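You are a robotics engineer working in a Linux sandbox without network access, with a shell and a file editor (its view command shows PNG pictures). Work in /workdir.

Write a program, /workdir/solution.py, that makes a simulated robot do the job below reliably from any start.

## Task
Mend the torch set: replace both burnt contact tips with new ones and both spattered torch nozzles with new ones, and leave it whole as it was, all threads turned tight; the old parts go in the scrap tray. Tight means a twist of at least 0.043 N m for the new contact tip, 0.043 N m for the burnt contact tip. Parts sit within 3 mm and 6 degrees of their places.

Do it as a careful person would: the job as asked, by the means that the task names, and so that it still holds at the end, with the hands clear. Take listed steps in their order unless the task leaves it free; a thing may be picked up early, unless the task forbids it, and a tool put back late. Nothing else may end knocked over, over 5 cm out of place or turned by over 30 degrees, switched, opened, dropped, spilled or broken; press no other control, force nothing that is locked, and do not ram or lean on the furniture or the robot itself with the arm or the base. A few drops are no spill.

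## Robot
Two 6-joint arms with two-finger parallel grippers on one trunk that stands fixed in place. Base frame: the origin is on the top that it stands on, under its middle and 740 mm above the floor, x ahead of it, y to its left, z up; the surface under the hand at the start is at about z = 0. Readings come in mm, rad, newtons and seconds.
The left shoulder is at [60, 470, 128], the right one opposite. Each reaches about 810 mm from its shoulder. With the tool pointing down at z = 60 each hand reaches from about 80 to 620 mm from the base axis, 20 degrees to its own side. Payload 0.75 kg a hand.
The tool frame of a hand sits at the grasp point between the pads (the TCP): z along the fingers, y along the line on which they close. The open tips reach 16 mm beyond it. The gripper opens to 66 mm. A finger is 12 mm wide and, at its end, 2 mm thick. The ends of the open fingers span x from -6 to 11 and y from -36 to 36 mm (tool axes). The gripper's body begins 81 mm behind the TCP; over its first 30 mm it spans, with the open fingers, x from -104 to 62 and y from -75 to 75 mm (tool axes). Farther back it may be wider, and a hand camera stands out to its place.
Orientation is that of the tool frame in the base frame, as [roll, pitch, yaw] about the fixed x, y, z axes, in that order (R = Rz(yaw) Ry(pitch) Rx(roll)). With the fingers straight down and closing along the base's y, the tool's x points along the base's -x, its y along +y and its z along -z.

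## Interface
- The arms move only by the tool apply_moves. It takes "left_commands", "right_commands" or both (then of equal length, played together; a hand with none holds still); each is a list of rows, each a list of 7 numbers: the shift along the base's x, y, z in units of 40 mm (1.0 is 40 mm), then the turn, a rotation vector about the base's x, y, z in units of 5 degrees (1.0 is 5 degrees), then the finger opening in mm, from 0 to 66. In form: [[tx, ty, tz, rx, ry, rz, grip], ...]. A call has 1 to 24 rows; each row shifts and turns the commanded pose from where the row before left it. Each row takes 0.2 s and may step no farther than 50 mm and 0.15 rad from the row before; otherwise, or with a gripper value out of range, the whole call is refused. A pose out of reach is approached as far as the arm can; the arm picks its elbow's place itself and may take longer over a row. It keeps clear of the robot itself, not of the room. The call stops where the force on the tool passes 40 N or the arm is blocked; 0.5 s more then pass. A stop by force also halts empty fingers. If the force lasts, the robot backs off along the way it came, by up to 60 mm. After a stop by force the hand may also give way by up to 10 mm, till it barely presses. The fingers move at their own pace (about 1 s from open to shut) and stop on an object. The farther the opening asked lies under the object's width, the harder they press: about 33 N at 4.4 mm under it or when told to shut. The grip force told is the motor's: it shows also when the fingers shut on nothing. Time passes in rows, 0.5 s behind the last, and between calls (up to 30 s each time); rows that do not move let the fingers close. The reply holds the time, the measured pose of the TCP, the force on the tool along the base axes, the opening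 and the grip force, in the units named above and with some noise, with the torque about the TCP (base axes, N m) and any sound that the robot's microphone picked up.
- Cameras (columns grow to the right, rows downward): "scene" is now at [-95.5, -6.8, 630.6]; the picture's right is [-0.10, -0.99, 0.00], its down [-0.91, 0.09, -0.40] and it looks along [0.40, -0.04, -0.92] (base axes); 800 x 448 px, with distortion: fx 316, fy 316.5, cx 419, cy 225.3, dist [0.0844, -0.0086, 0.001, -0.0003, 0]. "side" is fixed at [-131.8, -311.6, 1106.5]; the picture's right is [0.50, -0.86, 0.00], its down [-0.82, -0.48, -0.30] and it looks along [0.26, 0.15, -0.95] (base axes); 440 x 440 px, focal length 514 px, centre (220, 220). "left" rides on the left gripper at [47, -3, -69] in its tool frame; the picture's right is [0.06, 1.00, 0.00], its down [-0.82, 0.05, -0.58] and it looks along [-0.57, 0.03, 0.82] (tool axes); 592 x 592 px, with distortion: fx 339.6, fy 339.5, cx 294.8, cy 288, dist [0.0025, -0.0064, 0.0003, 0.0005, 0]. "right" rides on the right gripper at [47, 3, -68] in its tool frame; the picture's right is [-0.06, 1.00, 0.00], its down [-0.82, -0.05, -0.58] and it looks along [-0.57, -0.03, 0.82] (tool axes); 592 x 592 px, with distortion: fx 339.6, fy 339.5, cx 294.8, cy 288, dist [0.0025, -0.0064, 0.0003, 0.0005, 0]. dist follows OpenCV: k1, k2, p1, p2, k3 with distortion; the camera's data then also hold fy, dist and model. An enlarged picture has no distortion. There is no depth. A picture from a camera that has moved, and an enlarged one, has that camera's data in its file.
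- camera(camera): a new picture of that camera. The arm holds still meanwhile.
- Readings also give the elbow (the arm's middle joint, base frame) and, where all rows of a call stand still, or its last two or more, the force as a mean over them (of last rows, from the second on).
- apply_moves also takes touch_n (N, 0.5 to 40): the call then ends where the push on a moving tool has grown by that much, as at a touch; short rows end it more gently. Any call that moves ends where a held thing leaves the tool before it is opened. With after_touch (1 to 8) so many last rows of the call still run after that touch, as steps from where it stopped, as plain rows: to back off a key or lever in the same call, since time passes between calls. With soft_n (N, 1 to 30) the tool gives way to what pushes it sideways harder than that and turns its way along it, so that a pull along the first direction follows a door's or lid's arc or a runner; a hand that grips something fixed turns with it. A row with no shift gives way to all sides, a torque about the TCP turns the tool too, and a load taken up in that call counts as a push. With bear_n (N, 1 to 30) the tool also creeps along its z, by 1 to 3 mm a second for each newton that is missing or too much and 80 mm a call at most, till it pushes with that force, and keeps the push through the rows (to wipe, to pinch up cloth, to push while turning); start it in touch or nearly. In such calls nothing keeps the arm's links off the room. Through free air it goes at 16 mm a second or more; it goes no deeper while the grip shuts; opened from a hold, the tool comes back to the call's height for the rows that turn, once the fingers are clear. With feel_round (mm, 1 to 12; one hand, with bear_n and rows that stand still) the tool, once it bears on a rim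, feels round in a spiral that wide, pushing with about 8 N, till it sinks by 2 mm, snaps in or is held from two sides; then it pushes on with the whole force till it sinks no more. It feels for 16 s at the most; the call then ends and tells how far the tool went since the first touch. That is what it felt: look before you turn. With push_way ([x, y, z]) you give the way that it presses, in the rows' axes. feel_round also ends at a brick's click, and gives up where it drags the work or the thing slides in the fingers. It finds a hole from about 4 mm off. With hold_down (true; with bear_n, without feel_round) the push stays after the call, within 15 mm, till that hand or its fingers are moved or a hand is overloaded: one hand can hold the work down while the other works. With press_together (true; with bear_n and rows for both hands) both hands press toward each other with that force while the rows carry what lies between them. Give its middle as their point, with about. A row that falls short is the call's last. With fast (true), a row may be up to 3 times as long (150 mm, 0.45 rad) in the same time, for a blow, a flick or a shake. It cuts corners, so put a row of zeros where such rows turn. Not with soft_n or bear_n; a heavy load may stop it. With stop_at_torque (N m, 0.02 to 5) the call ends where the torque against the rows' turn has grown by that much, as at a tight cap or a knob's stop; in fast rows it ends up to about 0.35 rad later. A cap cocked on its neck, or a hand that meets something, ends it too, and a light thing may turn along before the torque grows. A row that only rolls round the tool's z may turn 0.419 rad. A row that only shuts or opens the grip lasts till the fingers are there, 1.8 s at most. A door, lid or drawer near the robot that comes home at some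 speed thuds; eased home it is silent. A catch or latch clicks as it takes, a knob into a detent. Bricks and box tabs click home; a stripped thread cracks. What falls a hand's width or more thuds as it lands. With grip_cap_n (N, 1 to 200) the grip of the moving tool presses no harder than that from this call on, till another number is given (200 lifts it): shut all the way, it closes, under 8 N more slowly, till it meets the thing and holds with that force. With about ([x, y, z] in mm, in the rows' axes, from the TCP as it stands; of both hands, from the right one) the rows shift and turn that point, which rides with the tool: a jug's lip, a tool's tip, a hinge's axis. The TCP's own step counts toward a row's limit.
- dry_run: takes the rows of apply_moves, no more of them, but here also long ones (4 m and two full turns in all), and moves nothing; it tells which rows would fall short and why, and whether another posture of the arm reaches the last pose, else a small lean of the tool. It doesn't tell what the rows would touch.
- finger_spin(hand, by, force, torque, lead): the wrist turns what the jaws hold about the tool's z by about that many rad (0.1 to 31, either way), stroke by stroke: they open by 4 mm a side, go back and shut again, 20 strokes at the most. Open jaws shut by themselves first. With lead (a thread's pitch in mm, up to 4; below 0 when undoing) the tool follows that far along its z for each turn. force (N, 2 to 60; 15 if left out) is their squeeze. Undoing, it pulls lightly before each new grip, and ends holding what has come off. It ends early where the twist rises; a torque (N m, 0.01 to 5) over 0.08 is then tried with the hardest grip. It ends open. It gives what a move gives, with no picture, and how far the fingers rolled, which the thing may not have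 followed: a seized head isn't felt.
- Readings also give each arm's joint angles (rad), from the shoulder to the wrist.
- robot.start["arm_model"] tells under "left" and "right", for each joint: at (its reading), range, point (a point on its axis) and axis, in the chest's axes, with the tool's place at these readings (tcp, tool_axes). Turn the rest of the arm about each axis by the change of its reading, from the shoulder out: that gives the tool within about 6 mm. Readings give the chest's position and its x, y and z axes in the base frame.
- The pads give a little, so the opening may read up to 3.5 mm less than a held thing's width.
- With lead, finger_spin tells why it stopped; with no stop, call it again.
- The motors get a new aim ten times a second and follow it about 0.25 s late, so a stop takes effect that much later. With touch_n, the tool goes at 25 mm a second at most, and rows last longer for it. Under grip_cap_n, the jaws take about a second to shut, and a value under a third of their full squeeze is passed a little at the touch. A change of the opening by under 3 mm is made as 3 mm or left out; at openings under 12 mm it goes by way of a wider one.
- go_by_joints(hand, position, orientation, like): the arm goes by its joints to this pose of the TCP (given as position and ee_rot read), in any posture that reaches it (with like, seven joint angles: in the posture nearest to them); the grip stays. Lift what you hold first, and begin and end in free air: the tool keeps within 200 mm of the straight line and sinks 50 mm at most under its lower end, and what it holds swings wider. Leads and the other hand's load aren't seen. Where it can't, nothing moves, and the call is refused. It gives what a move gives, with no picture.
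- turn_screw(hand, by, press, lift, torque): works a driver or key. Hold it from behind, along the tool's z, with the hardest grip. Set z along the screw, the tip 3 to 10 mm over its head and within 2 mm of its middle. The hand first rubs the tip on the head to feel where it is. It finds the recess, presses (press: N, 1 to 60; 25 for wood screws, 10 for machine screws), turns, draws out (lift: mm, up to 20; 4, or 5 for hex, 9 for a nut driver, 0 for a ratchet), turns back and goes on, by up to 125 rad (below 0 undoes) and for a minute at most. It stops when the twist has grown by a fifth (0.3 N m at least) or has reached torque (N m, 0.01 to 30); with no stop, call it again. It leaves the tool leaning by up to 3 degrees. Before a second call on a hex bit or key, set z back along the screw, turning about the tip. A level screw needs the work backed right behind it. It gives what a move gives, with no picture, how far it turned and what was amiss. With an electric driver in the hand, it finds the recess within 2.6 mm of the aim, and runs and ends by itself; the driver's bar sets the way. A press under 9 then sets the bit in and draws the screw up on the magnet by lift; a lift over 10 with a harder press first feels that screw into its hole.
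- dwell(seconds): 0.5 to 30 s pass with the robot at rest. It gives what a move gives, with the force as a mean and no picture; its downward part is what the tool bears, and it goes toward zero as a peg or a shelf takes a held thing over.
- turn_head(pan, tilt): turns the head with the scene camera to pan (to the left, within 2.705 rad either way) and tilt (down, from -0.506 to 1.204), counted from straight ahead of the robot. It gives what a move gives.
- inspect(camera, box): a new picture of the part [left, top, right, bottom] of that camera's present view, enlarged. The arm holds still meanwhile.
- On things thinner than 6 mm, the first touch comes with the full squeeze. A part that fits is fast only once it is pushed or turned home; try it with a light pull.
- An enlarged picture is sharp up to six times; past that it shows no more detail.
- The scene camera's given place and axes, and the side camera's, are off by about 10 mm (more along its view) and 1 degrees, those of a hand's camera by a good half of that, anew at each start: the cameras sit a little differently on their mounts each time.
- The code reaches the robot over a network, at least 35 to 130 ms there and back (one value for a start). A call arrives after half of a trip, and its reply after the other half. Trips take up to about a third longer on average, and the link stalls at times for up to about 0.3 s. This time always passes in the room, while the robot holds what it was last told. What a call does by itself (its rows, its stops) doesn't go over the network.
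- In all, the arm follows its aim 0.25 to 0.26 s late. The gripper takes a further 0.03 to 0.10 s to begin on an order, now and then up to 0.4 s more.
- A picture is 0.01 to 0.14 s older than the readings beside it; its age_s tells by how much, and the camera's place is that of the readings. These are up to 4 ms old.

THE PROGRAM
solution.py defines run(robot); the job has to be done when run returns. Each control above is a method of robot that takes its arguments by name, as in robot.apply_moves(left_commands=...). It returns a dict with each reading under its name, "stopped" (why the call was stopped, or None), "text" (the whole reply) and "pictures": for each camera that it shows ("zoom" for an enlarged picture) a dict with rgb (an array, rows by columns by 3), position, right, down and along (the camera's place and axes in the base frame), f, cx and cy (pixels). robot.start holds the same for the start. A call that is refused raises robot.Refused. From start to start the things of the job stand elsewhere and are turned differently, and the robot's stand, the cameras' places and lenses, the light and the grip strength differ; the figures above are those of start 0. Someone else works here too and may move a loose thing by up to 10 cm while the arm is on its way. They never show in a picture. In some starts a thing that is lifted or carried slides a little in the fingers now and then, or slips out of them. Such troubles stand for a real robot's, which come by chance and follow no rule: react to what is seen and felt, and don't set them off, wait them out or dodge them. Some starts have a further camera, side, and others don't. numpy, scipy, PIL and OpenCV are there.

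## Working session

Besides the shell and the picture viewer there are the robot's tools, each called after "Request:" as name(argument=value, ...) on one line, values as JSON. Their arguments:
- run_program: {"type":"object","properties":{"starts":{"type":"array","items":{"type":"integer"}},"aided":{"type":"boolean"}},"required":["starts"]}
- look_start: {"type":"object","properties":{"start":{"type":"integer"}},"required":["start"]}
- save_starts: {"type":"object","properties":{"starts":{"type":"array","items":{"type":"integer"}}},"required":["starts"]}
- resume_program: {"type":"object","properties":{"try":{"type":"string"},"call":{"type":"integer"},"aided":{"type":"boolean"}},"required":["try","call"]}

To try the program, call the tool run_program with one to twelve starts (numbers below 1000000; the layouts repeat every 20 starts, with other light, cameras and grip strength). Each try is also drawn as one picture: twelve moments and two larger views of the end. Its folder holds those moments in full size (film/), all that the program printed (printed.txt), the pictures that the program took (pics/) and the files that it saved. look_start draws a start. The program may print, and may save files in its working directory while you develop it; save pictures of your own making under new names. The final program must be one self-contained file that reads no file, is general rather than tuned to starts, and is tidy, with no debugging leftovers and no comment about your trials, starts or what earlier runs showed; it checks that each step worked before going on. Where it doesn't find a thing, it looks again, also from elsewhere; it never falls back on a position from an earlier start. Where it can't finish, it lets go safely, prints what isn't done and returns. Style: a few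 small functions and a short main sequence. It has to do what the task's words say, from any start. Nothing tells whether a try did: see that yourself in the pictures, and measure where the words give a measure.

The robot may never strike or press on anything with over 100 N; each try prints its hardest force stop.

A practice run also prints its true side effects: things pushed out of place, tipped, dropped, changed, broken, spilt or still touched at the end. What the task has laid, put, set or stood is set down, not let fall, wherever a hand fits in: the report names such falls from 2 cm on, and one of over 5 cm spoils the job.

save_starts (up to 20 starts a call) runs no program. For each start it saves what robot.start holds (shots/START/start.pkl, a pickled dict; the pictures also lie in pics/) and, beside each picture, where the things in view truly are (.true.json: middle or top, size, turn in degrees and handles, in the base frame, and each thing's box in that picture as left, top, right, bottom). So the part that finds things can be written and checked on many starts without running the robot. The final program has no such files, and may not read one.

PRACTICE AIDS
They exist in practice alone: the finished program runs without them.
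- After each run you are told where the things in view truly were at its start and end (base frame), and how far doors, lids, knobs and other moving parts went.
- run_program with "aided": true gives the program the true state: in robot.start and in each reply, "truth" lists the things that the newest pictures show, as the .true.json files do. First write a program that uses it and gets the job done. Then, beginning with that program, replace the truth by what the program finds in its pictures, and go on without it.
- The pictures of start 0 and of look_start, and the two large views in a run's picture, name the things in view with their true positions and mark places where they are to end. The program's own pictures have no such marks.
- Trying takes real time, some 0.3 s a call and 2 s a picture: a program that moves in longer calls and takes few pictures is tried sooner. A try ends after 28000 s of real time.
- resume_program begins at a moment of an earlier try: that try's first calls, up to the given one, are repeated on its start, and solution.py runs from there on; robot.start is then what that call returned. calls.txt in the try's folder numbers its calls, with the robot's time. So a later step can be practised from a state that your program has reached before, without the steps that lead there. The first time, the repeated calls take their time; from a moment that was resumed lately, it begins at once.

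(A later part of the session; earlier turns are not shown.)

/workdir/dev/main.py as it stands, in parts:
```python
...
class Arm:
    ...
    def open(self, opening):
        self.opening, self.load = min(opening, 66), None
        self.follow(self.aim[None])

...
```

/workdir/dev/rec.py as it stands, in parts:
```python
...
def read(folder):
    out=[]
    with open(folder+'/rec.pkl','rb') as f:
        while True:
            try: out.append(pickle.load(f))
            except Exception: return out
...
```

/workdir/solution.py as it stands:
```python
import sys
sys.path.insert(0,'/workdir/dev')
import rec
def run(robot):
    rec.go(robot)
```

```bash
cd /workdir/dev && sed -n 420,900p main.py
```

```text
    cell = max(1.5, size[1] / 20)
    grid = np.stack(np.meshgrid(*(np.arange(low - 90, high + 90, cell) for low, high in top.T), [height]), -1)[:, :, 0]
    plan = sample(view.tints[tint] * (view.paint([])[0] == 0), view.project(grid))
    _, label, stats, _ = cv2.connectedComponentsWithStats(np.uint8(plan > 0.5))
    plan[(label > 0) & (stats[label, cv2.CC_STAT_AREA] * cell ** 2 > max(4 * np.prod(size), 8000))] = 0
    plan[((grid[..., :2] < top[0]) | (grid[..., :2] > top[1])).any(-1)] = 0
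    half, border = np.array(size) / 2, max(4, size[1] / 6)
    span = np.arange(-(count := int((norm(half) + border) / cell)), count + 1) * cell
    offsets = np.stack(np.meshgrid(span, span), -1)
    headings, scores = range(0, 180, 10), []
    for heading in headings:
        beyond = (abs(offsets @ turned('z', heading)[:2, :2]) - half).max(-1)
        inside, around = beyond < 0, (beyond >= 0) & (beyond < border)
        scores.append(cv2.filter2D(plan, -1, np.float32(inside / inside.sum() - 0.8 * around / around.sum())))
    best, which = np.max(scores, 0), np.argmax(scores, 0)
    while best.max() > least:
        peak = np.unravel_index(best.argmax(), best.shape)
        T = pose(grid[peak]) @ turned('z', headings[which[peak]])
        yield T
        best[(abs((grid - grid[peak]) @ T[:3, :2]) < 1.7 * half).all(-1)] = 0


def find_leaflet(view):
    """The pose of the leaflet's foot (x away from the robot) and the half width that it may span, or None."""
    feet, metal = [], cv2.dilate(view.tints[BRASS], np.ones((5, 5)))
    for pixels in regions(view.tints[WHITE] * (1 - metal)):
        rim = view.on_table(cv2.convexHull(pixels)[:, 0])
        rim = cv2.approxPolyDP(rim[:, :2].astype(np.float32), 8, True)[:, 0]
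        for a, b in zip(rim, np.roll(rim, -1, 0)):
            middle, (dx, dy) = (a + b) / 2, (b - a) * np.sign(b[1] - a[1])
            if abs(dy) > 200 and abs(dx) < dy and 150 < middle[0] < 600 and abs(middle[1]) < 450:
                feet.append((shift(*middle) @ turn('z', np.arctan2(-dx, dy)), max(215, 425 - norm(b - a) / 2)))
    return min(feet, key=lambda foot: foot[0][0, 3], default=None)


# ---------------------------------------------------------------- moving

UPPER_ARM, FOREARM, HAND, KINK = 305.85, 300, 199.7, 0.1959
LOWEST_JOINTS = np.array([-2.9, -1.7, 0.3, -2.85, 0.35, -2.85])
HIGHEST_JOINTS = np.array([2.9, 1.15, 3.0, 2.85, 2.15, 2.85])
ERROR_SIGMA = np.array([0.015, 0.006, 0.006, 0.035, 0.035, 0.035, 10, 10, 10])
TRAVEL_HEIGHT = 195
BACK_OFF = shift(z=-45)


def reach(q):
    """How far the wrist stands out from the shoulder."""
    return UPPER_ARM * np.sin(q[..., 1] + KINK) + FOREARM * np.sin(q[..., 1] + q[..., 2])


def in_range(q, spare=0):
    return ((q >= LOWEST_JOINTS - spare) & (q <= HIGHEST_JOINTS + spare)).all(-1) & (reach(q) > 70)


class Rig:
    """The robot with its latest readings and all that it has heard."""

    def __init__(self, robot):
        self.robot, self.readings, self.sounds = robot, dict(robot.start), []
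        self.gains = {camera: white_balance(picture) for camera, picture in robot.start['pictures'].items()}

    def call(self, name, **arguments):
        try:
            reply = getattr(self.robot, name)(**arguments)
        except self.robot.Refused as reason:
            raise Trouble(f'{name} was refused: {reason}')
        self.readings.update(reply)
        self.sounds += [line for line in reply['text'].splitlines() if line.startswith('heard')]
        return reply

    def picture(self, camera, eye=None, focus=None):
        """A balanced picture: a whole one, or an enlarged one that shows the points focus to the camera at eye."""
        if focus is None:
            picture = self.call('camera', camera=camera)['pictures'][camera]
        else:
            picture = self.call('inspect', camera=camera, box=self.box(camera, eye, focus))['pictures']['zoom']
        gains = self.gains[camera]
        return {**picture, 'rgb': np.minimum(picture['rgb'] * gains, 255 * gains.min())}

    def box(self, camera, eye, focus):
        lens = self.robot.start['pictures'][camera]
        size, seen = np.array(lens['rgb'].shape[1::-1]), moved(inv(eye), focus)
        uv = seen[:, :2] / seen[:, 2:] * lens['f'] + (lens['cx'], lens['cy'])
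        half = size / 2 * np.clip((np.ptp(uv, axis=0) / size).max(), 1 / 6, 1)
        middle = np.clip((uv.min(0) + uv.max(0)) / 2, half, size - half)
        return [int(edge) for edge in (*(middle - half), *(middle + half))]


class Arm:
    """One arm. Its true pose follows from its readings, joint offsets and a shift (error), which are
    fitted to sightings of the fixture. aim is the commanded posture, load the part in its fingers."""

    def __init__(self, rig, side):
        self.rig, self.side, self.sign = rig, side, 1 if side == 'right' else -1
        self.shoulder = shift(60, -470 * self.sign, 128)
        self.error, self.sightings, self.extra_slack = np.zeros(9), [], np.zeros((2, 6))
        self.aim, self.opening, self.load, self.mount = self.q, 66, None, None

    def chain(self, q):
        """Poses of the elbow, the wrist and the tool for joint angles."""
        q = np.moveaxis(q, -1, 0)
        elbow = self.shoulder @ turn('z', q[0]) @ turn('y', q[1] + KINK) @ shift(z=UPPER_ARM)
        wrist = elbow @ turn('y', q[2] - KINK - np.pi / 2) @ shift(x=FOREARM)
        tool = wrist @ turn('x', q[3]) @ turn('y', q[4]) @ turn('x', q[5]) @ turned('y', 90) @ shift(z=HAND)
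        return elbow, wrist, tool

    def solve(self, T):
        """Joint angles for tool poses; out of reach, they lie outside their range."""
        x, y, z = np.moveaxis((inv(self.shoulder) @ T @ shift(z=-HAND))[..., :3, 3], -1, 0)
        span, rise = np.sqrt(x * x + y * y + z * z), np.arctan2(z, np.hypot(x, y))
        upper, fore = (np.arccos(np.clip((a * a + span * span - b * b) / (2 * a * span), -1, 1))
                       for a, b in ((UPPER_ARM, FOREARM), (FOREARM, UPPER_ARM)))
        yaw = np.arctan2(y, x)
        W = turn('y', rise - fore) @ turn('z', -yaw) @ T @ turned('y', -90)
        return np.stack([yaw, np.pi / 2 - rise - upper - KINK, upper + fore + KINK,
                         np.arctan2(W[..., 1, 0], -W[..., 2, 0]), np.arccos(np.clip(W[..., 0, 0], -1, 1)),
                         np.arctan2(W[..., 0, 1], W[..., 0, 2])], -1)

    def joints(self, T):
        return self.solve(pose(-self.error[6:]) @ T) - self.error[:6]

    def links(self, q):
        return [pose(self.error[6:]) @ T for T in self.chain(q + self.error[:6])]

    def reading(self, name):
        return self.rig.readings[f'{self.side}_{name}']

    @property
    def q(self):
        R = Rotation.from_euler('xyz', self.reading('ee_rot')).as_matrix()
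        return self.solve(pose(self.reading('position'), R))

    @property
    def pose(self):
        return self.links(self.q)[2]

    def learn(self, true_pose):
        """Refits the error to all sightings; the newest counts most."""
        self.sightings.append((self.q, true_pose))
        weights = [0.8] * (len(self.sightings) - 1) + [3]

        def misfit(x):
            self.error = x * ERROR_SIGMA
            return np.concatenate([x] + [untwist(inv(T) @ self.links(q)[2]) * (1, 1, 1, 150, 150, 150) * weight
                                         for (q, T), weight in zip(self.sightings, weights)])
        misfit(least_squares(misfit, self.error / ERROR_SIGMA).x)

    def solids(self):
        elbow, wrist, tool = self.links(self.q)
        ends = [T[:3, 3] for T in (self.shoulder, elbow, wrist)]
        blocks = HAND_BLOCKS + [((-15, -50, -81), (20, 50, 16))]
        return [rod(*ends[:2], 45), rod(*ends[1:], 40), *(block(tool, *corners) for corners in blocks)]

    def cover(self):
        """Convex clouds round the fingers, the hand and the links."""
        elbow, wrist, tool = self.links(self.q)
        grown = np.add(FINGER_SECTIONS, (0.5, -1.5, 1.5, -0.3, 1.5))
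        hand = finger(self.reading('width'), *grown) + [cuboid(*corners) for corners in HAND_BLOCKS]
        return [*(moved(tool, cloud) for cloud in hand), moved(wrist, cuboid((-FOREARM, -35, -35), (35, 35, 35), 70)),
                moved(elbow, cuboid((-40, -40, -UPPER_ARM), (40, 40, 40), 80))]

    def view(self, focus=None, cover=()):
        eye = self.pose @ self.mount
        return View(self.rig.picture(self.side, eye, focus), eye, self.cover()[:2] + list(cover))

    def room(self, q, solids, opening, load=None):
        """For each posture, the clearance that is left over the margins; far below zero if it is out of range.
        The ends of rods are measured against the hand too, as they could poke in between its points."""
        _, wrist, tool = self.links(q)
        groups = [(moved(tool, np.vstack(finger(opening, *FINGER_SECTIONS))), 0), (moved(tool, HAND_POINTS), 6),
                  (moved(wrist, np.outer(np.linspace(-FOREARM, 0, 12), (1, 0, 0))), 45)]
        if load:
            groups.append((moved(tool, part_points(load)), 0))
        margins = np.concatenate([np.full(points.shape[-2], margin) for points, margin in groups])
        room = clearance(solids, np.concatenate([points for points, _ in groups], -2), margins)
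        ends = np.array([(*(T @ shift(z=half[2]))[:3, 3], radius) for T, half, radius in solids if radius])
        poke = clearance(HAND_SOLIDS, moved(inv(tool), ends[:, :3]), ends[:, 3] + 3)
        return np.where(in_range(q), np.minimum(room, poke), -1000)

    def rate(self, goals, solids, opening, close=True):
        """For each goal, the room there up to what is enough, less a little for strained postures.
        Goals close to things are rated with the ways in from above and along the fingers."""
        poses = [shift(z=z) @ goals for z in (4, 30, 60)] + [shift(z=4) @ goals @ BACK_OFF] if close else [goals]
        q, enough = self.joints(np.stack(poses, -3)), 4.5 if close else 25
        able = in_range(q).all(-1) & (np.ptp(q, axis=-2) < 1.2).all(-1)
        strain = (((2 * q - LOWEST_JOINTS - HIGHEST_JOINTS) / (HIGHEST_JOINTS - LOWEST_JOINTS)) ** 6).max((-1, -2))
        room = np.full(able.shape, -1000.)
        if able.any():
            room[able] = np.minimum(self.room(q[able], solids, opening).min(-1), enough) - strain[able]
        return room

    def rows(self, aims):
        """The argument that leads the arm through the postures aims."""
        T = self.chain(np.vstack([self.aim, aims]))[2]
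        turns = Rotation.from_matrix(T[1:, :3, :3] @ inv(T[:-1, :3, :3])).as_rotvec(degrees=True)
        rows = np.c_[np.diff(T[:, :3, 3], axis=0) / 40, turns / 5, np.full(len(turns), self.opening)]
        return {f'{self.side}_commands': rows.tolist()}

    def allowed(self, goal):
        """Whether the robot, which keeps clear of itself, lets the tool come down to goal and rise again."""
        if clearance(ROBOT_SOLIDS, goal[None, :3, 3]) > 100:
            return True
        low = shift(z=-10) @ goal
        way = self.joints(np.vstack([line(shift(z=10) @ goal @ BACK_OFF, low, 9), line(low, shift(z=60) @ goal, 7)]))
        aims = np.vstack([np.linspace(self.aim, way[0], 8)[1:-1], way])
        return 'fall short' not in self.rig.call('dry_run', **self.rows(aims))['text']

    def follow(self, aims, **options):
        """Sends postures as rows and returns why they were stopped, if they were."""
        for part in np.split(aims, range(24, len(aims), 24)):
            reply = self.rig.call('apply_moves', **self.rows(part), **options)
            self.aim, stopped, short = part[-1], reply['stopped'], 'out of reach' in reply['text']
            if short and apart(self.links(self.aim)[2], self.pose) > 30:
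                stopped = 'fell short'
            if stopped or short or 'bear_n' in options:
                self.command(self.q + self.slack(self.q).mean(0))
            if stopped:
                return stopped

    def command(self, aim):
        """Sets the commanded posture outright. Rows are relative, and a stop leaves their origin unknown."""
        self.aim, T = aim, self.chain(aim)[2]
        like = np.insert(aim * (self.sign, 1, 1, self.sign, 1, self.sign), 2, 0)
        self.rig.call('go_by_joints', hand=self.side, position=T[:3, 3].tolist(), like=like.tolist(),
                      orientation=Rotation.from_matrix(T[:3, :3]).as_euler('xyz').tolist())

    def run(self, aims, **options):
        """Follows postures. A stop is a trouble, unless a touch is looked for."""
        if (stopped := self.follow(aims, **options)) and 'touch_n' not in options:
            raise Trouble(f"the {self.side} arm {stopped.split(';')[0]}")
        if self.load and self.reading('width') < 4:
            raise Trouble(f'the {self.load.kind.name} has slipped out of the {self.side} hand')

    def slack(self, q):
        """How far friction and weight leave each joint off its aim while it moves down (row 0) or up (row 1)."""
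        _, wrist, tool = self.chain(q)
        sag = np.cross(tool[:3, 2], (0, 0, 1)) @ (wrist @ turn('x', q[3]))[:3, :2] * (7, 4)
        middle = np.r_[0, 2 - 0.0575 * reach(q), -6.5, sag, 0]
        friction = np.r_[3.5, 6 + 0.0375 * reach(q), 7.5, 3.8, 3.3, 3.6]
        return (middle + np.outer((-1, 1), friction)) / 1000 + self.extra_slack

    def glide(self, goal, step=15, **options):
        """Moves straight to goal, leading each joint by its slack, and rests in the middle of the slack."""
        here = self.pose
        path = self.joints(line(here, goal, int(max(apart(here, goal) / step, angle(here, goal) / 0.08)) + 1))
        path = path.clip(LOWEST_JOINTS - 0.1, HIGHEST_JOINTS + 0.03)
        ways = np.sign(np.diff(np.vstack([self.q, path]), axis=0)) * (abs(path - self.q).max(0) > 0.001)
        low, high = self.slack(path[-1])
        aims = path + (low + high) / 2 + ways * (high - low) / 2
        self.run(self.spaced(self.aim, *aims, aims[-1], aims[-1], path[-1] + (low + high) / 2), **options)
        return np.array([ways[-1] < 0, ways[-1] > 0])

    def settle(self, goal, tolerance, step=15):
        """Glides to goal in free air until it is there, and learns the slack on the way."""
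        for _ in range(6):
            used = self.glide(goal, step)
            miss = np.clip(self.joints(goal) - self.q, -0.012, 0.012)
            self.extra_slack = np.clip(self.extra_slack + 0.35 * used * miss, -0.018, 0.018)
            if apart(self.pose, goal) < tolerance and angle(self.pose, goal) < 0.02 * tolerance:
                return

    def creep(self, goal):
        """Glides slowly to goal, and ends early where the hand is held up."""
        for _ in range(4):
            start = self.pose
            self.glide(goal, 1.6, touch_n=10)
            if min(apart(self.pose, goal), apart(self.pose, start)) < 5:
                return

    def roll(self, radians, step=0.4, **options):
        """Turns the last joint alone."""
        count = int(abs(radians) / step) + 1
        return self.follow(self.aim + np.outer(np.arange(1, count + 1) / count, (0, 0, 0, 0, 0, radians)), **options)

    def open(self, opening):
        self.opening, self.load = min(opening, 66), None
        self.follow(self.aim[None])

    def shut(self, width, force=200):
        """Shuts the fingers on a thing that should be about width wide."""
        self.opening = 0
        self.follow(self.aim[None], grip_cap_n=force)
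        if not self.holds(width):
            raise Trouble(f"the {self.side} hand shut to {self.reading('width')} mm instead of {width}")

    def holds(self, width):
        return width - 4 < self.reading('width') < width + 1.5

    def overhead(self, T, solids):
        """The pose over T at which all hangs above the fixture, or the highest free one on the way.
        With a load, the way slants if it gets higher so."""
        points = np.vstack([HAND_POINTS, (0, 0, 16), *([part_points(self.load)] if self.load else [])])
        heights = np.linspace(0, max(0, TRAVEL_HEIGHT - moved(T, points)[:, 2].min()), 11)
        ways = np.vstack([(0, 0, 1), *(lathe((slant, 1))[::6] for slant in (0.3, 0.8) if self.load)])
        poses = pose(ways[:, None] * heights[:, None]) @ T
        q = self.joints(poses)
        room = self.room(q, solids, max(self.opening, self.reading('width')), self.load)
        free = (room[:, 1:] > min(room[0, 0], 3) - 1) & in_range(q[:, 1:]) & (abs(np.diff(q, axis=1)) < 0.5).all(-1)
        steps = np.cumprod(free, 1).sum(1)
        way = 0 if steps[0] == steps.max() else np.lexsort([room.clip(0, 20).sum(1), steps])[-1]
        return poses[way, steps[way]]

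    def spaced(self, *postures):
        """Postures a row apart on the straight ways between the given ones."""
        legs = []
        for a, b in zip(postures, postures[1:]):
            T = self.chain(np.linspace(a, b, 21))[2]
            count = 20 * max(apart(T[1:], T[:-1]).max() / 40, angle(T[1:], T[:-1]).max() / 0.14)
            legs.append(np.linspace(a, b, int(count) + 2)[1:])
        return np.vstack(legs)

    def route(self, goal, solids):
        """A free way in joint space to the posture goal: straight, or by way of another posture."""
        def room(q):
            return self.room(q, solids, max(self.opening, self.reading('width')), self.load).min()
        needed, rng = min(20, room(goal) - 1, max(room(self.q), -5) - 1), np.random.default_rng(0)
        for spread in np.linspace(0, 1, 150):
            via = np.clip((self.q + goal) / 2 + spread * rng.normal(size=6), LOWEST_JOINTS, HIGHEST_JOINTS)
            if room(via) >= needed and room(self.spaced(self.q, via, goal)[1:]) >= needed:
                return self.spaced(self.aim, via, goal)
        raise Trouble(f'the {self.side} arm finds no free way')

    def travel(self, goal, solids):
        """Goes up, across and down to goal."""
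        up, over = self.overhead(self.pose, solids), self.overhead(goal, solids)
        if apart(up, self.pose) > 5:
            self.glide(up, 25)
        self.run(self.route(self.joints(over), solids))
        self.command(self.aim)
        self.glide(goal, 25)


# ---------------------------------------------------------------- the bench

Neck = namedtuple('Neck', 'side pose parts')


def ball(centre, radius):
    return cuboid(np.subtract(centre, radius), np.add(centre, radius), 2 * radius)


def neck_body(neck):
    shown = [placed(part.pose, [piece for piece in part.body if piece[0] is not STUB]) for part in neck.parts]
    return sum(shown, placed(neck.pose, NECK))


def steadied(view, neck):
    """The view, with its camera shifted so that the neck is just where the picture shows it."""
    at = pose(neck.pose[:3, 3], view.T[:3, :3])
    seen, share = fit([view], placed(inv(at), neck_body(neck)), at, (2.5, 2.5, 1, 0, 0, 0))
    if share > 0.4:
        view.T = at @ inv(seen) @ view.T
    return view


class Bench:
    """What is known of the things on the table, and the two arms that work there."""

    def __init__(self, robot):
        self.rig = Rig(robot)
        self.arms = {side: Arm(self.rig, side) for side in ('left', 'right')}
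        self.eye = self.top = self.fixture = self.tray = self.holder = self.leaflet = None
        self.necks, self.loose, self.scrap, self.failed_grasps, self.retries = [], [], [], [], 0

    def other(self, arm):
        return self.arms['left' if arm.side == 'right' else 'right']

    def neck(self, side):
        return next(neck for neck in self.necks if neck.side == side)

    def set_fixture(self, T):
        self.fixture, self.necks = T, []
        for y in (-75, 75):
            at = T @ shift(y=y)
            parts = [Part(kind, kind.old, at @ shift(z=kind.home)) for kind in (TIP, NOZZLE)]
            self.necks.append(Neck('left' if at[1, 3] > T[1, 3] else 'right', at, parts))

    def body(self):
        clamps = [(moved(neck.pose, cuboid(*CLAMP)), DARK) for neck in self.necks]
        return placed(self.fixture, [(cuboid(*PLATE), TEAL)]) + clamps + sum(map(neck_body, self.necks), [])

    def supports(self):
        """The flat things that a part may lie on, as (pose, corners)."""
        things = [(np.eye(4), TABLE), (self.fixture, PLATE), (self.holder, HOLDER), (self.tray, TRAY_FLOOR)]
        return [(T, corners) for T, corners in things if T is not None]

    def support_height(self, point):
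        return max(high[2] for T, (low, high) in self.supports()
                   if distance(block(T, low, high), np.r_[point[:2], 0]) < 1)

    def things(self, without=None):
        """Solids round all that stands on the table, and the wall behind it."""
        base = pose(np.mean([arm.error[6:] for arm in self.arms.values()], 0))
        solids = [(base @ T, half, radius) for T, half, radius in ROBOT_SOLIDS]
        solids += [block(T, *corners) for T, corners in self.supports()[1:] if T is not self.tray]
        solids += [part_solid(part, 2) for part in self.loose if part is not without]
        for neck in self.necks:
            solids += [block(neck.pose, *CLAMP), *rods(neck.pose, NECK_RODS)]
            solids += [part_solid(part) for part in neck.parts if part is not without]
        if self.top is not None:
            solids.append(block(shift(x=self.top[1, 0]), *WALL))
        if self.tray is not None:
            solids += [block(self.tray @ turned('z', 90 * k), (91, -95, 0), TRAY[1]) for k in range(4)]
            solids += [part_solid(part._replace(pose=self.tray @ part.pose)) for part in self.scrap]
        if self.holder is not None:
            solids += rods(self.holder, HOLDER_PEGS)
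        if self.leaflet is not None:
            foot, width = self.leaflet
            solids.append(block(foot @ turned('y', 19), (-5, -width - 10, 0), (200, width + 10, 290)))
        return solids

    def solids(self, arm, without=None):
        """All that the arm has to keep clear of."""
        return self.things(without) + [block(np.eye(4), *TABLE)] + self.other(arm).solids()

    def travel(self, arm, goal):
        arm.travel(goal, self.solids(arm))

    def park(self, *arms):
        for arm in arms or self.arms.values():
            goal = shift(260, -470 * arm.sign, 335) @ aimed(180, 90)
            if apart(arm.pose, goal) > 60:
                self.travel(arm, goal)

    def best(self, arm, goals):
        """The one of the tool poses goals with the most room."""
        room = arm.rate(np.array(goals), self.solids(arm), 66, False)
        if room.max() < -4:
            raise Trouble(f'the {arm.side} arm has no room there')
        return goals[room.argmax()]

    def scene(self, focus=None, cover=()):
        cover = [cloud for arm in self.arms.values() for cloud in arm.cover()] + list(cover)
        return View(self.rig.picture('scene', self.eye, focus), self.eye, cover)

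    def locate(self):
        """Finds the fixture, and corrects the head camera's pose so that the fixture stands level on the table."""
        self.park()
        for pan in (0, -0.5, 0.5):
            self.rig.call('turn_head', pan=pan, tilt=1.2)
            picture = self.rig.picture('scene')
            self.eye = stated_pose(picture)
            whole = View(picture, self.eye)
            plates = islice(patches(whole, find_top(whole), TEAL, (258, 88), 11, 0.25), 4)
            for plate, offset in product(plates, (0, -40, 40, -80, 80)):
                self.set_fixture(np.eye(4))
                guess = plate @ shift(x=offset, z=-11) @ turned('z', 90)
                view = self.scene(moved(guess, cuboid((-60, -145, 0), (60, 145, 170))))
                T, share = clearest(fit([view], self.body(), guess @ turned('z', degrees), (8, 8, 15, 1, 1, 5))
                                    for degrees in (0, 180))
                if share > 0.6:
                    centre = pose(self.eye[:3, 3])
                    level = centre @ twist([0, 0, 0, *np.cross(T[:3, 2], (0, 0, 1))]) @ inv(centre)
                    level = shift(z=-(level @ T)[2, 3]) @ level
                    self.eye = level @ self.eye
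                    return self.set_fixture(level @ T)
        self.fixture, self.necks = None, []
        raise Trouble('the torch fixture is not in sight')

    def sight(self, arm):
        """Corrects the arm's pose by a picture of the fixture from its hand."""
        T, rough = arm.pose, len(arm.sightings) < 3
        view = arm.view(cover=self.other(arm).cover())
        seen, share = fit([view], placed(inv(T), self.body()), T, np.repeat((9, 3) if rough else (3, 1), 3))
        if share < (0.5 if rough else 0.3):
            raise Trouble(f'the {arm.side} hand does not see the fixture')
        arm.learn(T @ inv(seen) @ T)

    def calibrate(self, arm):
        """Finds where the hand camera sits from the fingers in its picture, then the arm's error."""
        own, far = self.neck(arm.side), self.neck(self.other(arm).side)
        arm.sightings = []
        arm.open(66)
        for neck, height, azimuth, pitch in ((own, 250, -150, 90), (own, 290, 115, 22), (far, 275, 85, 50)):
            at = pose(neck.pose[:3, 3] + (0, 0, height)) @ turned('z', 4 * (-1) ** self.retries * self.retries)
            self.travel(arm, self.best(arm, [at @ aimed(azimuth * arm.sign + d, pitch) for d in (0, -15, 15)]))
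            if arm.mount is None:
                picture = self.rig.picture(arm.side)
                view = View(picture, inv(arm.pose) @ stated_pose(picture))
                fingers = [(cloud, DARK) for cloud in finger(arm.reading('width'), FINGER_END, FINGER_MIDDLE)]
                roots = [(cloud, OTHER) for cloud in finger(arm.reading('width'), FINGER_MIDDLE, FINGER_ROOT)]
```

```bash
cd /workdir/dev && sed -n 900,1460p main.py
```

```text
                roots = [(cloud, OTHER) for cloud in finger(arm.reading('width'), FINGER_MIDDLE, FINGER_ROOT)]
                T, share = fit([view], fingers + roots, np.eye(4), (7, 7, 7, 0.6, 0.6, 0.6))
                if share < 0.4:
                    raise Trouble(f'the {arm.side} hand does not see its fingers')
                arm.mount = inv(T) @ view.T
            self.sight(arm)
        self.park(arm)

    def viewpoint(self, arm, target, elevations, span, azimuth):
        """A tool pose whose camera looks at target from span away, unhindered and as near to azimuth as may be."""
        solids, turns = self.solids(arm), np.arange(-180, 180, 20)
        goals, scores = [], []
        for offset, elevation in product(turns, elevations):
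            ray = target - np.outer(np.linspace(45, span, 25), aimed(azimuth + offset, elevation)[:3, 2])
            goals.append(pose(ray[-1]) @ aimed(azimuth + offset, elevation - 15) @ pose(-arm.mount[:3, 3]))
            scores.append(min(clearance(solids, ray), 20) - abs(offset) / 20)
        room = arm.rate(np.array(goals), solids, 66, False)
        if room.max() < 5:
            raise Trouble(f'the {arm.side} hand finds no place to look from')
        return goals[np.argmax(np.where(room >= 5, room + scores, -1000))]

    def find_box(self, view, tint, corners, last):
        """The level pose of a box, turned as near as its symmetry allows to the pose last; or None."""
        size = np.subtract(corners[1], corners[0])
        for guess in islice(patches(view, self.top, tint, size[:2], 0.7 * size[2], 0.3), 2):
            T, share = fit([view], [(cuboid(*corners), tint)], guess @ shift(z=-guess[2, 3]), (8, 8, 0, 0, 0, 6))
            if share > 0.4:
                return min((T @ turned('z', a) for a in range(0, 360, 90 if size[0] == size[1] else 180)),
                           key=lambda option: angle(option, last))

    def hiding(self):
        """Clouds round the things that hide parts or could be taken for them."""
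        clouds = [cloud for cloud, _ in self.body()[1:]]
        for neck in self.necks:
            clouds += [moved(neck.pose, lathe((13, 40), (13, 100))), *(part_points(part, 5) for part in neck.parts)]
        if self.tray is not None:
            clouds += [moved(self.tray, part_points(part)) for part in self.scrap]
        if self.leaflet is not None:
            foot, width = self.leaflet
            clouds.append(moved(foot @ turned('y', 19), cuboid((0, -width, 15), (1, width, 290), 300)))
        return clouds

    def in_tray(self, point):
        return self.tray is not None and distance(block(self.tray, *TRAY), np.r_[point[:2], 15]) < 0

    def find_parts(self, look, wanted, in_tray=False):
        """Adds to the loose parts those of wanted, a list of (kind, body, count), that look(focus, cover) shows.
        Old parts are sought either in the tray or outside it."""
        view = look(None, self.hiding())
        for kind, body, count in wanted:
            view.cover += [part_points(part) for part in self.loose]
            spots = patches(view, self.top, body[-1][1], (kind.length, 2 * kind.radius), kind.radius + 3, 0.2)
            for spot in islice(spots, 7):
                known = any(distance(part_solid(part), spot[:3, 3]) < 0 for part in self.loose)
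                if len(self.lying(body)) < count and not known:
                    if body is kind.new or self.in_tray(spot[:3, 3]) == in_tray:
                        self.loose += self.part_at(look(ball(spot[:3, 3], 45), self.hiding()), spot, kind, body)

    def part_at(self, view, spot, kind, body):
        """A list of the part that the view shows lying or standing at a spot, if it shows one."""
        ground, ray = self.support_height(spot[:3, 3]), spot[:3, 3] - view.T[:3, 3]
        lying, standing = (pose(spot[:3, 3] + ray * (ground + height - spot[2, 3]) / ray[2], spot[:3, :3])
                           for height in (kind.radius, kind.length / 2))
        T, share = fit_loose(view, Part(kind, body, along(lying @ turned('y', 90))))
        for guess in standing, *(along(lying @ shift(x=x * kind.length) @ turned('y', 90)) for x in (-0.25, 0.25)):
            if share < 0.85:
                T, share = clearest([(T, share), fit_loose(view, Part(kind, body, guess))])
        return [self.rested(Part(kind, body, T), view.T)] if share > 0.65 else []

    def rested(self, part, eye):
        """The part, moved along the line of sight until it lies on what is under it."""
        ray, points = part.pose[:3, 3] - eye[:3, 3], part_points(part)
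        slides = pose(np.outer(np.linspace(-20, 20, 81), ray / norm(ray)))
        keel = points[points[:, 2] < points[:, 2].min() + 1]
        gaps = clearance([block(T, *corners) for T, corners in self.supports()], moved(slides, keel))
        return part._replace(pose=slides[np.argmax(gaps < -0.5)] @ part.pose)

    def lying(self, body):
        return [part for part in self.loose if part.body is body]

    def survey(self):
        """Looks over the table from the head, with the arms out of the way."""
        self.park()
        view = self.scene()
        self.top = find_top(view)
        self.tray = self.find_box(view, YELLOW, TRAY, np.eye(4) if self.tray is None else self.tray)
        self.holder = self.find_box(view, WHITE, HOLDER, turned('z', 90))
        self.leaflet, self.loose = find_leaflet(view), []
        fitted = [part.body for neck in self.necks for part in neck.parts]
        wanted = [(kind, kind.new, 2 - sum(body is kind.new for body in fitted)) for kind in (NOZZLE, TIP)]
        self.find_parts(self.scene, wanted)

    def search(self, kind, body):
        """The loose parts with this body; if the head shows none, the hands look over the table."""
        x, y = self.fixture[:2, 3]
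        if not self.lying(body):
            self.park()
            self.find_parts(self.scene, [(kind, body, 1)])
        for side, *target in (('right', x + 90, y - 40), ('left', x + 60, y + 60), ('right', 40, -150),
                              ('right', 380, -380), ('left', 40, 150), ('left', 380, 380)):
            if not self.lying(body):
                arm = self.arms[side]
                self.travel(arm, self.viewpoint(arm, np.r_[target, 0], (60, 80, 100), 330, 90 * arm.sign))
                self.find_parts(arm.view, [(kind, body, 1)])
                self.park(arm)
        return self.lying(body)

    def stow(self, part):
        """Notes a part as scrap that rides with the tray."""
        self.loose = [other for other in self.loose if other is not part]
        self.scrap.append(part._replace(pose=inv(self.tray) @ part.pose))

    def look_in_tray(self, kind):
        """Looks whether an old part that slipped has fallen into the tray."""
        self.find_parts(self.scene, [(kind, kind.old, 1)], in_tray=True)
        if not self.lying(kind.old):
            return print(f'Not done: an old {kind.name} has slipped and is not to be found.')
        self.stow(self.lying(kind.old)[0])

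    def face(self, neck):
        """Corrects the head camera's pose by a close look at the neck."""
        self.eye = steadied(self.scene(ball(neck.pose[:3, 3] + (0, 0, 125), 40)), neck).T

    def check(self, neck, kind, body):
        """Looks from the head whether such a part is the uppermost on the neck, and notes how high it stands."""
        neck.parts[:] = [part for part in neck.parts if part.kind is not kind]
        self.park()
        view = self.scene(ball(neck.pose[:3, 3] + (0, 0, kind.home), 55))
        T, share = clearest(fit([view], body[-1:], neck.pose @ shift(z=height), (0.3, 1.5, 3, 2, 1, 0))
                            for height in (kind.home, kind.loose))
        there = share + coverage(view, body[-1:], T) > 1.1
        if there:
            neck.parts.append(Part(kind, body, neck.pose @ shift(z=T[2, 3])))
        return there

    def carries(self, neck, kind, body):
        """Whether such a part is on the neck. After a trouble, only a look can tell."""
        return self.check(neck, kind, body) if self.retries else any(part.body is body for part in neck.parts)


# ---------------------------------------------------------------- handling parts

# A grasp is the tool's pose in the part's frame as the fingers shut (tool) and once the part has
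# swung into line with the pads (held). Its cost counts against the room that it leaves.
Grasp = namedtuple('Grasp', 'tool held width opening cost')
Plan = namedtuple('Plan', 'room arm part grasp')
NO_PLAN = Plan(-1000, None, None, None)
DIRECT = (0, 15, 30, 45), (0, -15, 15, -30, 30)
RELAY = range(-45, 46, 15), (0, -20, 20, -40, 40, 90)


def pinch(pitch, flip, depth):
    """The tool, in a part's frame, coming from +y with its pads on the part and its tips depth past the axis."""
    return aimed(-90, pitch) @ turned('z', flip) @ shift(x=-3.3, z=depth - FINGER_END[0])


def standing_grasps(part):
    kind = part.kind
    waist = shift(z=kind.waist) if part.pose[2, 2] > 0 else turned('x', 180)
    tools = [waist @ turned('z', spin) @ pinch(pitch, flip, kind.depth + 3)
             for spin, pitch, flip in product(range(0, 360, 20), (89, 70, 55, 40), (0, 180))]
    return [Grasp(tool, tool, 2 * kind.radius, 2 * kind.radius + 16, 0) for tool in tools]


def lying_grasps(kind, pitches, skews):
    """Grasps across a lying part, askew to it, or by its ends (skew 90), that just clear what it lies on."""
    grasps = []
    for pitch, flip, skew, roll, offset, spare in product(pitches, (0, 180), skews, kind.rolls, kind.offsets, (10, 5)):
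        swing, width = (0, kind.length) if skew == 90 else (np.radians(abs(skew)), 2 * kind.radius)
        opening = min(width / np.cos(swing) + 14 * np.tan(swing) + spare, 66)
        start = turned('z', roll) @ pinch(pitch, flip, 0)
        depth = (moved(start, np.vstack(finger(opening, FINGER_END)))[:, 1].min() + kind.depth) / -start[1, 2]
        tool, held = (turned('y', degrees) @ start @ shift(z=depth) for degrees in (skew, 0))
        cost = 1.5 * (spare < 8) + 2 * swing + abs(roll) / 25 + abs(offset) / 30 + abs(pitch) / 90
        if depth > 2 and skew != 90:
            grasps.append(Grasp(shift(z=offset) @ tool, shift(z=offset) @ held, width, opening, cost))
        elif depth > 2 and roll == 0 and offset == kind.offsets[0]:
            grasps.append(Grasp(tool, tool, width, opening, cost + 0.5))
    return grasps


def spun(T, step=30):
    return np.array([pose(T[:3, 3]) @ turned('z', spin) @ pose(R=T[:3, :3]) for spin in range(0, 360, step)])


def resting(bench, kind, spots, standing):
    """Poses for a part, lying and maybe standing, on those of the spots that are farthest from other things."""
    solids = bench.things()
    spots = [np.r_[spot[:2], bench.support_height(spot)] for spot in spots]
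    spots.sort(key=lambda spot: -clearance(solids, ball(spot + (0, 0, 5), 1)))
    ways = [shift(z=kind.radius) @ turned('x', 90), shift(z=kind.length / 2)][:1 + standing]
    return np.vstack([spun(pose(spot) @ way) for spot in spots[:4] for way in ways])


def tray_places(bench, kind):
    if bench.tray is None:
        raise Trouble('the scrap tray is not in sight')
    return resting(bench, kind, moved(bench.tray, np.array(list(product((-45, 0, 45), (-45, 0, 45), [0])))), True)


def table_places(bench, arm, part, standing=False):
    """Free places near the arm. An old part has to stay within reach of the left arm, which serves the tray."""
    ys = (0, 340) if arm.side == 'left' else (-340, -100) if part.body is part.kind.new else (-40, 120)
    spots = [spot for spot in product(range(60, 340, 20), range(*ys, 20)) if not bench.in_tray(spot)]
    return resting(bench, part.kind, np.array(spots), standing)


def plan(bench, arm, part, ways, places):
    """The grasp that leaves the most room, both at the part and at one of the places; after troubles, less room
    is put up with. ways holds the pitches and skews to try on a lying part."""
    grasps = standing_grasps(part) if upright(part.pose) else lying_grasps(part.kind, *ways)
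    tools, solids, best = part.pose @ [grasp.tool for grasp in grasps], bench.solids(arm, part), NO_PLAN
    taking = -np.array([grasp.cost for grasp in grasps], float)
    for opening in {grasp.opening for grasp in grasps}:
        ks = [k for k, grasp in enumerate(grasps) if grasp.opening == opening]
        taking[ks] += arm.rate(tools[ks], solids, opening)
    for failed in bench.failed_grasps:
        taking -= 2 * ((apart(tools, failed) < 30) & (angle(tools, failed) < 0.2))
    least = -9 - bench.retries
    promising = (k for k in np.argsort(-taking)[:200]
                 if taking[k] > max(best.room + 0.1, least) and arm.allowed(tools[k]))
    for k in islice(promising, 40):
        room = min(taking[k], arm.rate(places @ grasps[k].held, solids, grasps[k].opening).max())
        best = roomiest([best, Plan(room, arm, part, grasps[k])])
    return best if best.room > least else NO_PLAN


def roomiest(plans):
    return max(plans, key=lambda option: option.room, default=NO_PLAN)


def grab(bench, arm, part, grasp, lift):
    """From the pose behind the grasp: goes in, shuts and lifts the part."""
    goal = part.pose @ grasp.tool
    bench.failed_grasps.append(goal)
    arm.open(grasp.opening)
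    arm.settle(goal @ shift(z=-part.kind.depth - part.kind.radius - 5), 1.1)
    arm.creep(goal)
    if apart(arm.pose, goal) > 8:
        raise Trouble(f'the {arm.side} hand does not get to the {part.kind.name}')
    arm.shut(grasp.width)
    arm.glide(shift(z=lift) @ goal, 8)
    if arm.pose[2, 3] < goal[2, 3] + lift / 2 or not arm.holds(grasp.width):
        if arm.reading('width') > 4:
            arm.creep(goal)
        raise Trouble(f'the {part.kind.name} does not come up')
    bench.failed_grasps.pop()
    arm.load = part._replace(pose=inv(grasp.held))


def pick(bench, arm, part, grasp):
    """Picks up a loose part after a close look. Returns False if it lies otherwise than planned for."""
    arm.open(max(grasp.opening, 36))
    bench.travel(arm, part.pose @ grasp.tool @ BACK_OFF)
    bench.loose = [other for other in bench.loose if other is not part]
    others = bench.hiding() + [part_points(other) for other in bench.loose]
    view = arm.view(ball(part.pose[:3, 3], part.kind.length / 2 + 16), others)
    T, share = fit_loose(view, part)
    if share < 0.6:
        raise Trouble(f'the {part.kind.name} is no longer where it was')
    seen = part._replace(pose=T)
    if apart(T, part.pose) > 12 or angle(T, part.pose) > 0.2 or not in_range(arm.joints(T @ grasp.tool), 0.04):
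        bench.loose.append(seen)
        return False
    grab(bench, arm, seen, grasp, 30)
    return True


def best_place(bench, arm, places):
    tools = places @ inv(arm.load.pose)
    room = arm.rate(tools, bench.solids(arm), arm.reading('width') + 10)
    roomy = [k for k in np.argsort(-room) if room[k] > -4]
    if not roomy:
        raise Trouble(f'the {arm.side} arm has no room to put the {arm.load.kind.name} down')
    return places[next((k for k in roomy if arm.allowed(tools[k])), roomy[0])]


def let_go(arm):
    """Opens wide enough to free a load that has slid up between the fingers too, and draws back."""
    arm.open(max(arm.reading('width'), 2 * (arm.load.kind if arm.load else TIP).radius) + 10)
    arm.glide(arm.pose @ BACK_OFF, 8)


def set_down(arm, place):
    """Lowers the load to its place, lets go and returns it as it then stands."""
    part = arm.load._replace(pose=place)
    arm.creep(shift(z=-0.5) @ place @ inv(arm.load.pose))
    let_go(arm)
    return part


def lay_aside(bench, arm, standing=False):
    place = best_place(bench, arm, table_places(bench, arm, arm.load, standing))
    bench.travel(arm, shift(z=35) @ place @ inv(arm.load.pose))
    bench.loose.append(set_down(arm, place))


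def plan_relay(bench, parts):
    """The best plan to lay one of the parts on a free spot, whichever way it is taken."""
    return roomiest(plan(bench, arm, part, RELAY, table_places(bench, arm, part))
                    for arm, part in product(bench.arms.values(), parts))


def fetch(bench, arms, kind, body, places):
    """Brings a loose part into one of the arms so that it can go to one of the places, and returns that arm.
    A part that lies badly for that, or else one that is in its way, is first laid on a free spot."""
    for _ in range(6):
        parts = bench.search(kind, body)
        if not parts:
            raise Trouble(f'no {kind.name} is to be found')
        direct = chosen = roomiest(plan(bench, arm, part, DIRECT, places) for arm, part in product(arms, parts))
        if direct.room < 1.5:
            relay = plan_relay(bench, parts)
            chosen = relay if relay.room > direct.room + 1 else direct
        if chosen.room < 0:
            near = [other for other in bench.loose if any(0 < apart(other.pose, part.pose) < 70 for part in parts)]
            chosen = roomiest([chosen, plan_relay(bench, near)])
        if chosen is NO_PLAN:
            raise Trouble(f'no hand fits in at the {kind.name}')
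        bench.park(bench.other(chosen.arm))
        if pick(bench, *chosen[1:]):
            if chosen is direct:
                return chosen.arm
            lay_aside(bench, chosen.arm)
            bench.park()
    raise Trouble(f'the {kind.name} cannot be taken the right way round')


def discard(bench, arm):
    """Sets the load down in the tray, with a look before and after at whether the tray is there."""
    place = best_place(bench, arm, tray_places(bench, arm.load.kind))
    bench.travel(arm, shift(z=60) @ place @ inv(arm.load.pose))
    T, share = fit([bench.scene()], [(cuboid(*TRAY), YELLOW)], bench.tray, (4, 4, 0, 0, 0, 2), False)
    if share < 0.4 or apart(T, bench.tray) > 8:
        raise Trouble('the scrap tray has moved')
    part = set_down(arm, place)
    bench.survey()
    if not bench.in_tray(place[:3, 3]):
        raise Trouble(f'the old {part.kind.name} is not in the tray')
    bench.stow(part)


# ---------------------------------------------------------------- working on a neck

def watch(bench, arm, neck):
    """Measures where the load sits in the fingers, from the free hand and the head, and returns its pose."""
    part = arm.load._replace(pose=arm.pose @ arm.load.pose)
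    focus = np.vstack([ball(part.pose[:3, 3], part.kind.length / 2 + 12), ball(neck.pose[:3, 3] + (0, 0, 115), 22)])
    views = [steadied(bench.other(arm).view(focus, arm.cover()), neck), bench.scene(focus)]
    T, share = fit(views, part.body, part.pose, (2.5, 2.5, 3, 5, 5, 0))
    if share < 0.65:
        T, share = clearest([(T, share), fit(views, part.body, part.pose, (5, 5, 8, 12, 12, 0))])
    if share < 0.45:
        raise Trouble(f'the {part.kind.name} cannot be seen in the fingers')
    arm.load = part._replace(pose=inv(arm.pose) @ T)
    return T


def line_up(bench, arm, neck, place):
    """Moves and looks by turns until the load is seen at a place over the neck."""
    for _ in range(6):
        arm.settle(place @ inv(arm.load.pose), 0.8, 10)
        T = inv(place) @ watch(bench, arm, neck)
        if norm(T[:3, 3]) < 1.5 and norm(T[:2, 2]) < 0.04:
            return
    raise Trouble(f'the {arm.load.kind.name} cannot be lined up with the neck')


def sink(arm, place):
    """Lowers the load from over a neck to its place there and tells whether it got there.
    A nozzle that catches on a shoulder of the neck feels its way past."""
    def tool_at(height):
        return shift(z=height - kind.loose) @ place @ inv(arm.load.pose)

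    def under(height):
        return (arm.pose @ arm.load.pose)[2, 3] < height
    kind = arm.load.kind
    arm.settle(tool_at(kind.entry + 3), 0.6, 6)
    arm.glide(tool_at(kind.seat + 3), 6)
    if under(kind.seat + 9):
        arm.settle(tool_at(kind.seat + 3), 0.6, 6)
        arm.glide(tool_at(kind.loose - 2.5), 3)
    for _ in range(2):
        if kind is NOZZLE and not under(kind.seat - 1.5):
            arm.follow(np.tile(arm.aim, (2, 1)), bear_n=8, feel_round=4, push_way=[0, 0, -1])
    return under(kind.seat - 1.5)


def put_on(bench, arm, neck):
    """Lines the load up over the neck, lowers it until it rests there and lets go."""
    kind, helper = arm.load.kind, bench.other(arm)
    place = best_place(bench, arm, spun(neck.pose @ shift(z=kind.loose), 10))
    over = shift(z=kind.entry + 17 - kind.loose) @ place
    bench.travel(arm, shift(z=10) @ over @ inv(arm.load.pose))
    facing = np.degrees(np.arctan2(*-arm.pose[1::-1, 2]))
    bench.travel(helper, bench.viewpoint(helper, neck.pose[:3, 3] + (0, 0, kind.entry), (25, 35, 45), 230, facing))
    bench.sight(helper)
    for _ in range(4):
        line_up(bench, arm, neck, over)
        if sink(arm, place):
            neck.parts.append(arm.load._replace(pose=place))
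            let_go(arm)
            return bench.park(helper, arm)
    raise Trouble(f'the {kind.name} does not go on the neck')


def from_above(bench, neck, height, opening):
    """Brings the neck's own arm down round what stands on the neck. Returns the arm and its pose."""
    arm = bench.arms[neck.side]
    over = pose(neck.pose[:3, 3] + (0, 0, 225)) @ aimed(-160 * arm.sign, 90)
    arm.open(66)
    bench.travel(arm, over)
    bench.sight(arm)
    arm.open(opening)
    arm.settle(shift(z=-35) @ over, 2)
    return arm, shift(z=height - 225) @ over


def stroke(arm, goal, way, force, **options):
    """One turn of the tip by the wrist: clockwise for way 1. Returns whether it came to a stop."""
    arm.roll(-2.75 * way - arm.aim[5])
    arm.settle(goal @ turn('z', arm.q[5] - arm.joints(goal)[5]), 1, 8)
    arm.shut(2 * TIP.radius, force)
    stopped = arm.roll(5.3 * way, **options)
    if stopped:
        arm.roll(0.2 * way, 0.05)
    arm.open(20)
    return bool(stopped)


def unscrew(bench, neck):
    arm, goal = from_above(bench, neck, 166, 20)
    for _ in range(4):
        stroke(arm, goal, -1, 200)
    let_go(arm)
    neck.parts[-1] = neck.parts[-1]._replace(pose=neck.pose @ shift(z=TIP.loose))


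def tighten(bench, neck):
    """Turns the tip until two strokes in a row are stopped by the twist; the fingers' slip limits that twist."""
    arm, goal = from_above(bench, neck, 166, 20)
    stops = 0
    for _ in range(8):
        stops = stops + 1 if stroke(arm, goal, 1, 24, stop_at_torque=0.05) else 0
        if stops == 2:
            return let_go(arm)
    raise Trouble('the contact tip does not come tight')


def push_home(bench, neck):
    """Pushes the nozzle down, harder each time, until it is heard to snap in."""
    arm, goal = from_above(bench, neck, neck.parts[-1].pose[2, 3] + 8, 40)
    arm.settle(goal, 1.5, 8)
    arm.shut(2 * NOZZLE.radius)
    bench.rig.sounds.clear()
    for force in (22, 26, 30):
        if not any('snap' in sound for sound in bench.rig.sounds):
            arm.follow(np.tile(arm.aim, (24, 1)), bear_n=force)
    let_go(arm)


# ---------------------------------------------------------------- the job

def prepare(bench):
    bench.locate()
    bench.survey()
    for arm in bench.arms.values():
        bench.calibrate(arm)


def pull_off(bench, neck):
    """Takes the uppermost part off a neck into the left hand, which reaches the tray."""
    left, kind = bench.arms['left'], neck.parts[-1].kind
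    if kind is TIP:
        unscrew(bench, neck)
        bench.park(bench.arms['right'])
    part = neck.parts[-1]
    room, _, _, grasp = plan(bench, left, part, DIRECT, tray_places(bench, kind))
    if room < -4:
        raise Trouble(f'no hand fits in at the old {kind.name}')
    left.open(66)
    bench.travel(left, part.pose @ grasp.tool @ BACK_OFF)
    bench.sight(left)
    grab(bench, left, part, grasp, kind.entry - kind.home + kind.length / 2 + 5)
    neck.parts.pop()


def free_hands(bench, keep_old=False):
    """Sets loads down on the table, opens and draws back empty fingers, and parks the arms."""
    bench.rig.call('dwell', seconds=1)
    for arm in bench.arms.values():
        if not arm.load or arm.reading('width') < 4:
            if arm.pose[2, 3] < 220 or arm.opening == 0:
                let_go(arm)
        elif arm.load.body is arm.load.kind.new or not keep_old:
            lay_aside(bench, arm, standing=not keep_old)
    bench.park()


def recover(bench):
    """After a trouble, starts over with free hands and a fresh look."""
    if bench.retries:
        free_hands(bench, keep_old=True)
        bench.survey()


def scrap(bench, side, kind):
    """Brings a neck's old part into the tray, from the neck or from where it has slipped to."""
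    neck, left = bench.neck(side), bench.arms['left']
    recover(bench)
    if not left.load:
        if bench.carries(neck, kind, kind.old):
            pull_off(bench, neck)
        elif bench.search(kind, kind.old):
            fetch(bench, [left], kind, kind.old, tray_places(bench, kind))
        else:
            return bench.look_in_tray(kind)
    discard(bench, left)


def renew(bench, side, kind):
    """Fits a new part to a neck and makes it fast."""
    neck = bench.neck(side)
    recover(bench)
    if not bench.carries(neck, kind, kind.new):
        bench.survey()
        bench.face(neck)
        places = spun(neck.pose @ shift(z=kind.loose), 15)
        put_on(bench, fetch(bench, bench.arms.values(), kind, kind.new, places), neck)
    (tighten if kind is TIP else push_home)(bench, neck)
    if not bench.check(neck, kind, kind.new) or neck.parts[-1].pose[2, 3] > kind.home + 3:
        raise Trouble(f'the new {kind.name} is not home on its neck')


def attempt(bench, step, *arguments):
    """Tries a step several times and tells whether it worked."""
    for retries in range(6):
        bench.retries = retries
        try:
            step(bench, *arguments)
            return True
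        except Trouble as trouble:
            print(f'{step.__name__}: {trouble}')
    return False


def run(robot):
    bench = Bench(robot)
    stages = (scrap, NOZZLE), (scrap, TIP), (renew, TIP), (renew, NOZZLE)
    jobs = [(step, side, kind) for step, kind in stages for side in ('right', 'left')]
    if attempt(bench, prepare):
        while jobs and attempt(bench, *jobs[0]):
            jobs.pop(0)
    attempt(bench, free_hands)
    for step, side, kind in jobs:
        print(f'Not done: {step.__name__} the {side} {kind.name}.')
```

```bash
cp /workdir/dev/main.py /workdir/solution.py && cd /workdir && python3 -c "import ast;ast.parse(open('solution.py').read());print('ok')" && md5sum solution.py dev/final_v3.py && ls /workdir | head -30; df -h /workdir | tail -1
```

```text
ok
3da46d096ce17d612f51b06587dc4ed3  solution.py
3da46d096ce17d612f51b06587dc4ed3  dev/final_v3.py
dev
pics
runs
shots
solution.py
start0
/dev/vda        252G   38G   44G  46% /
```

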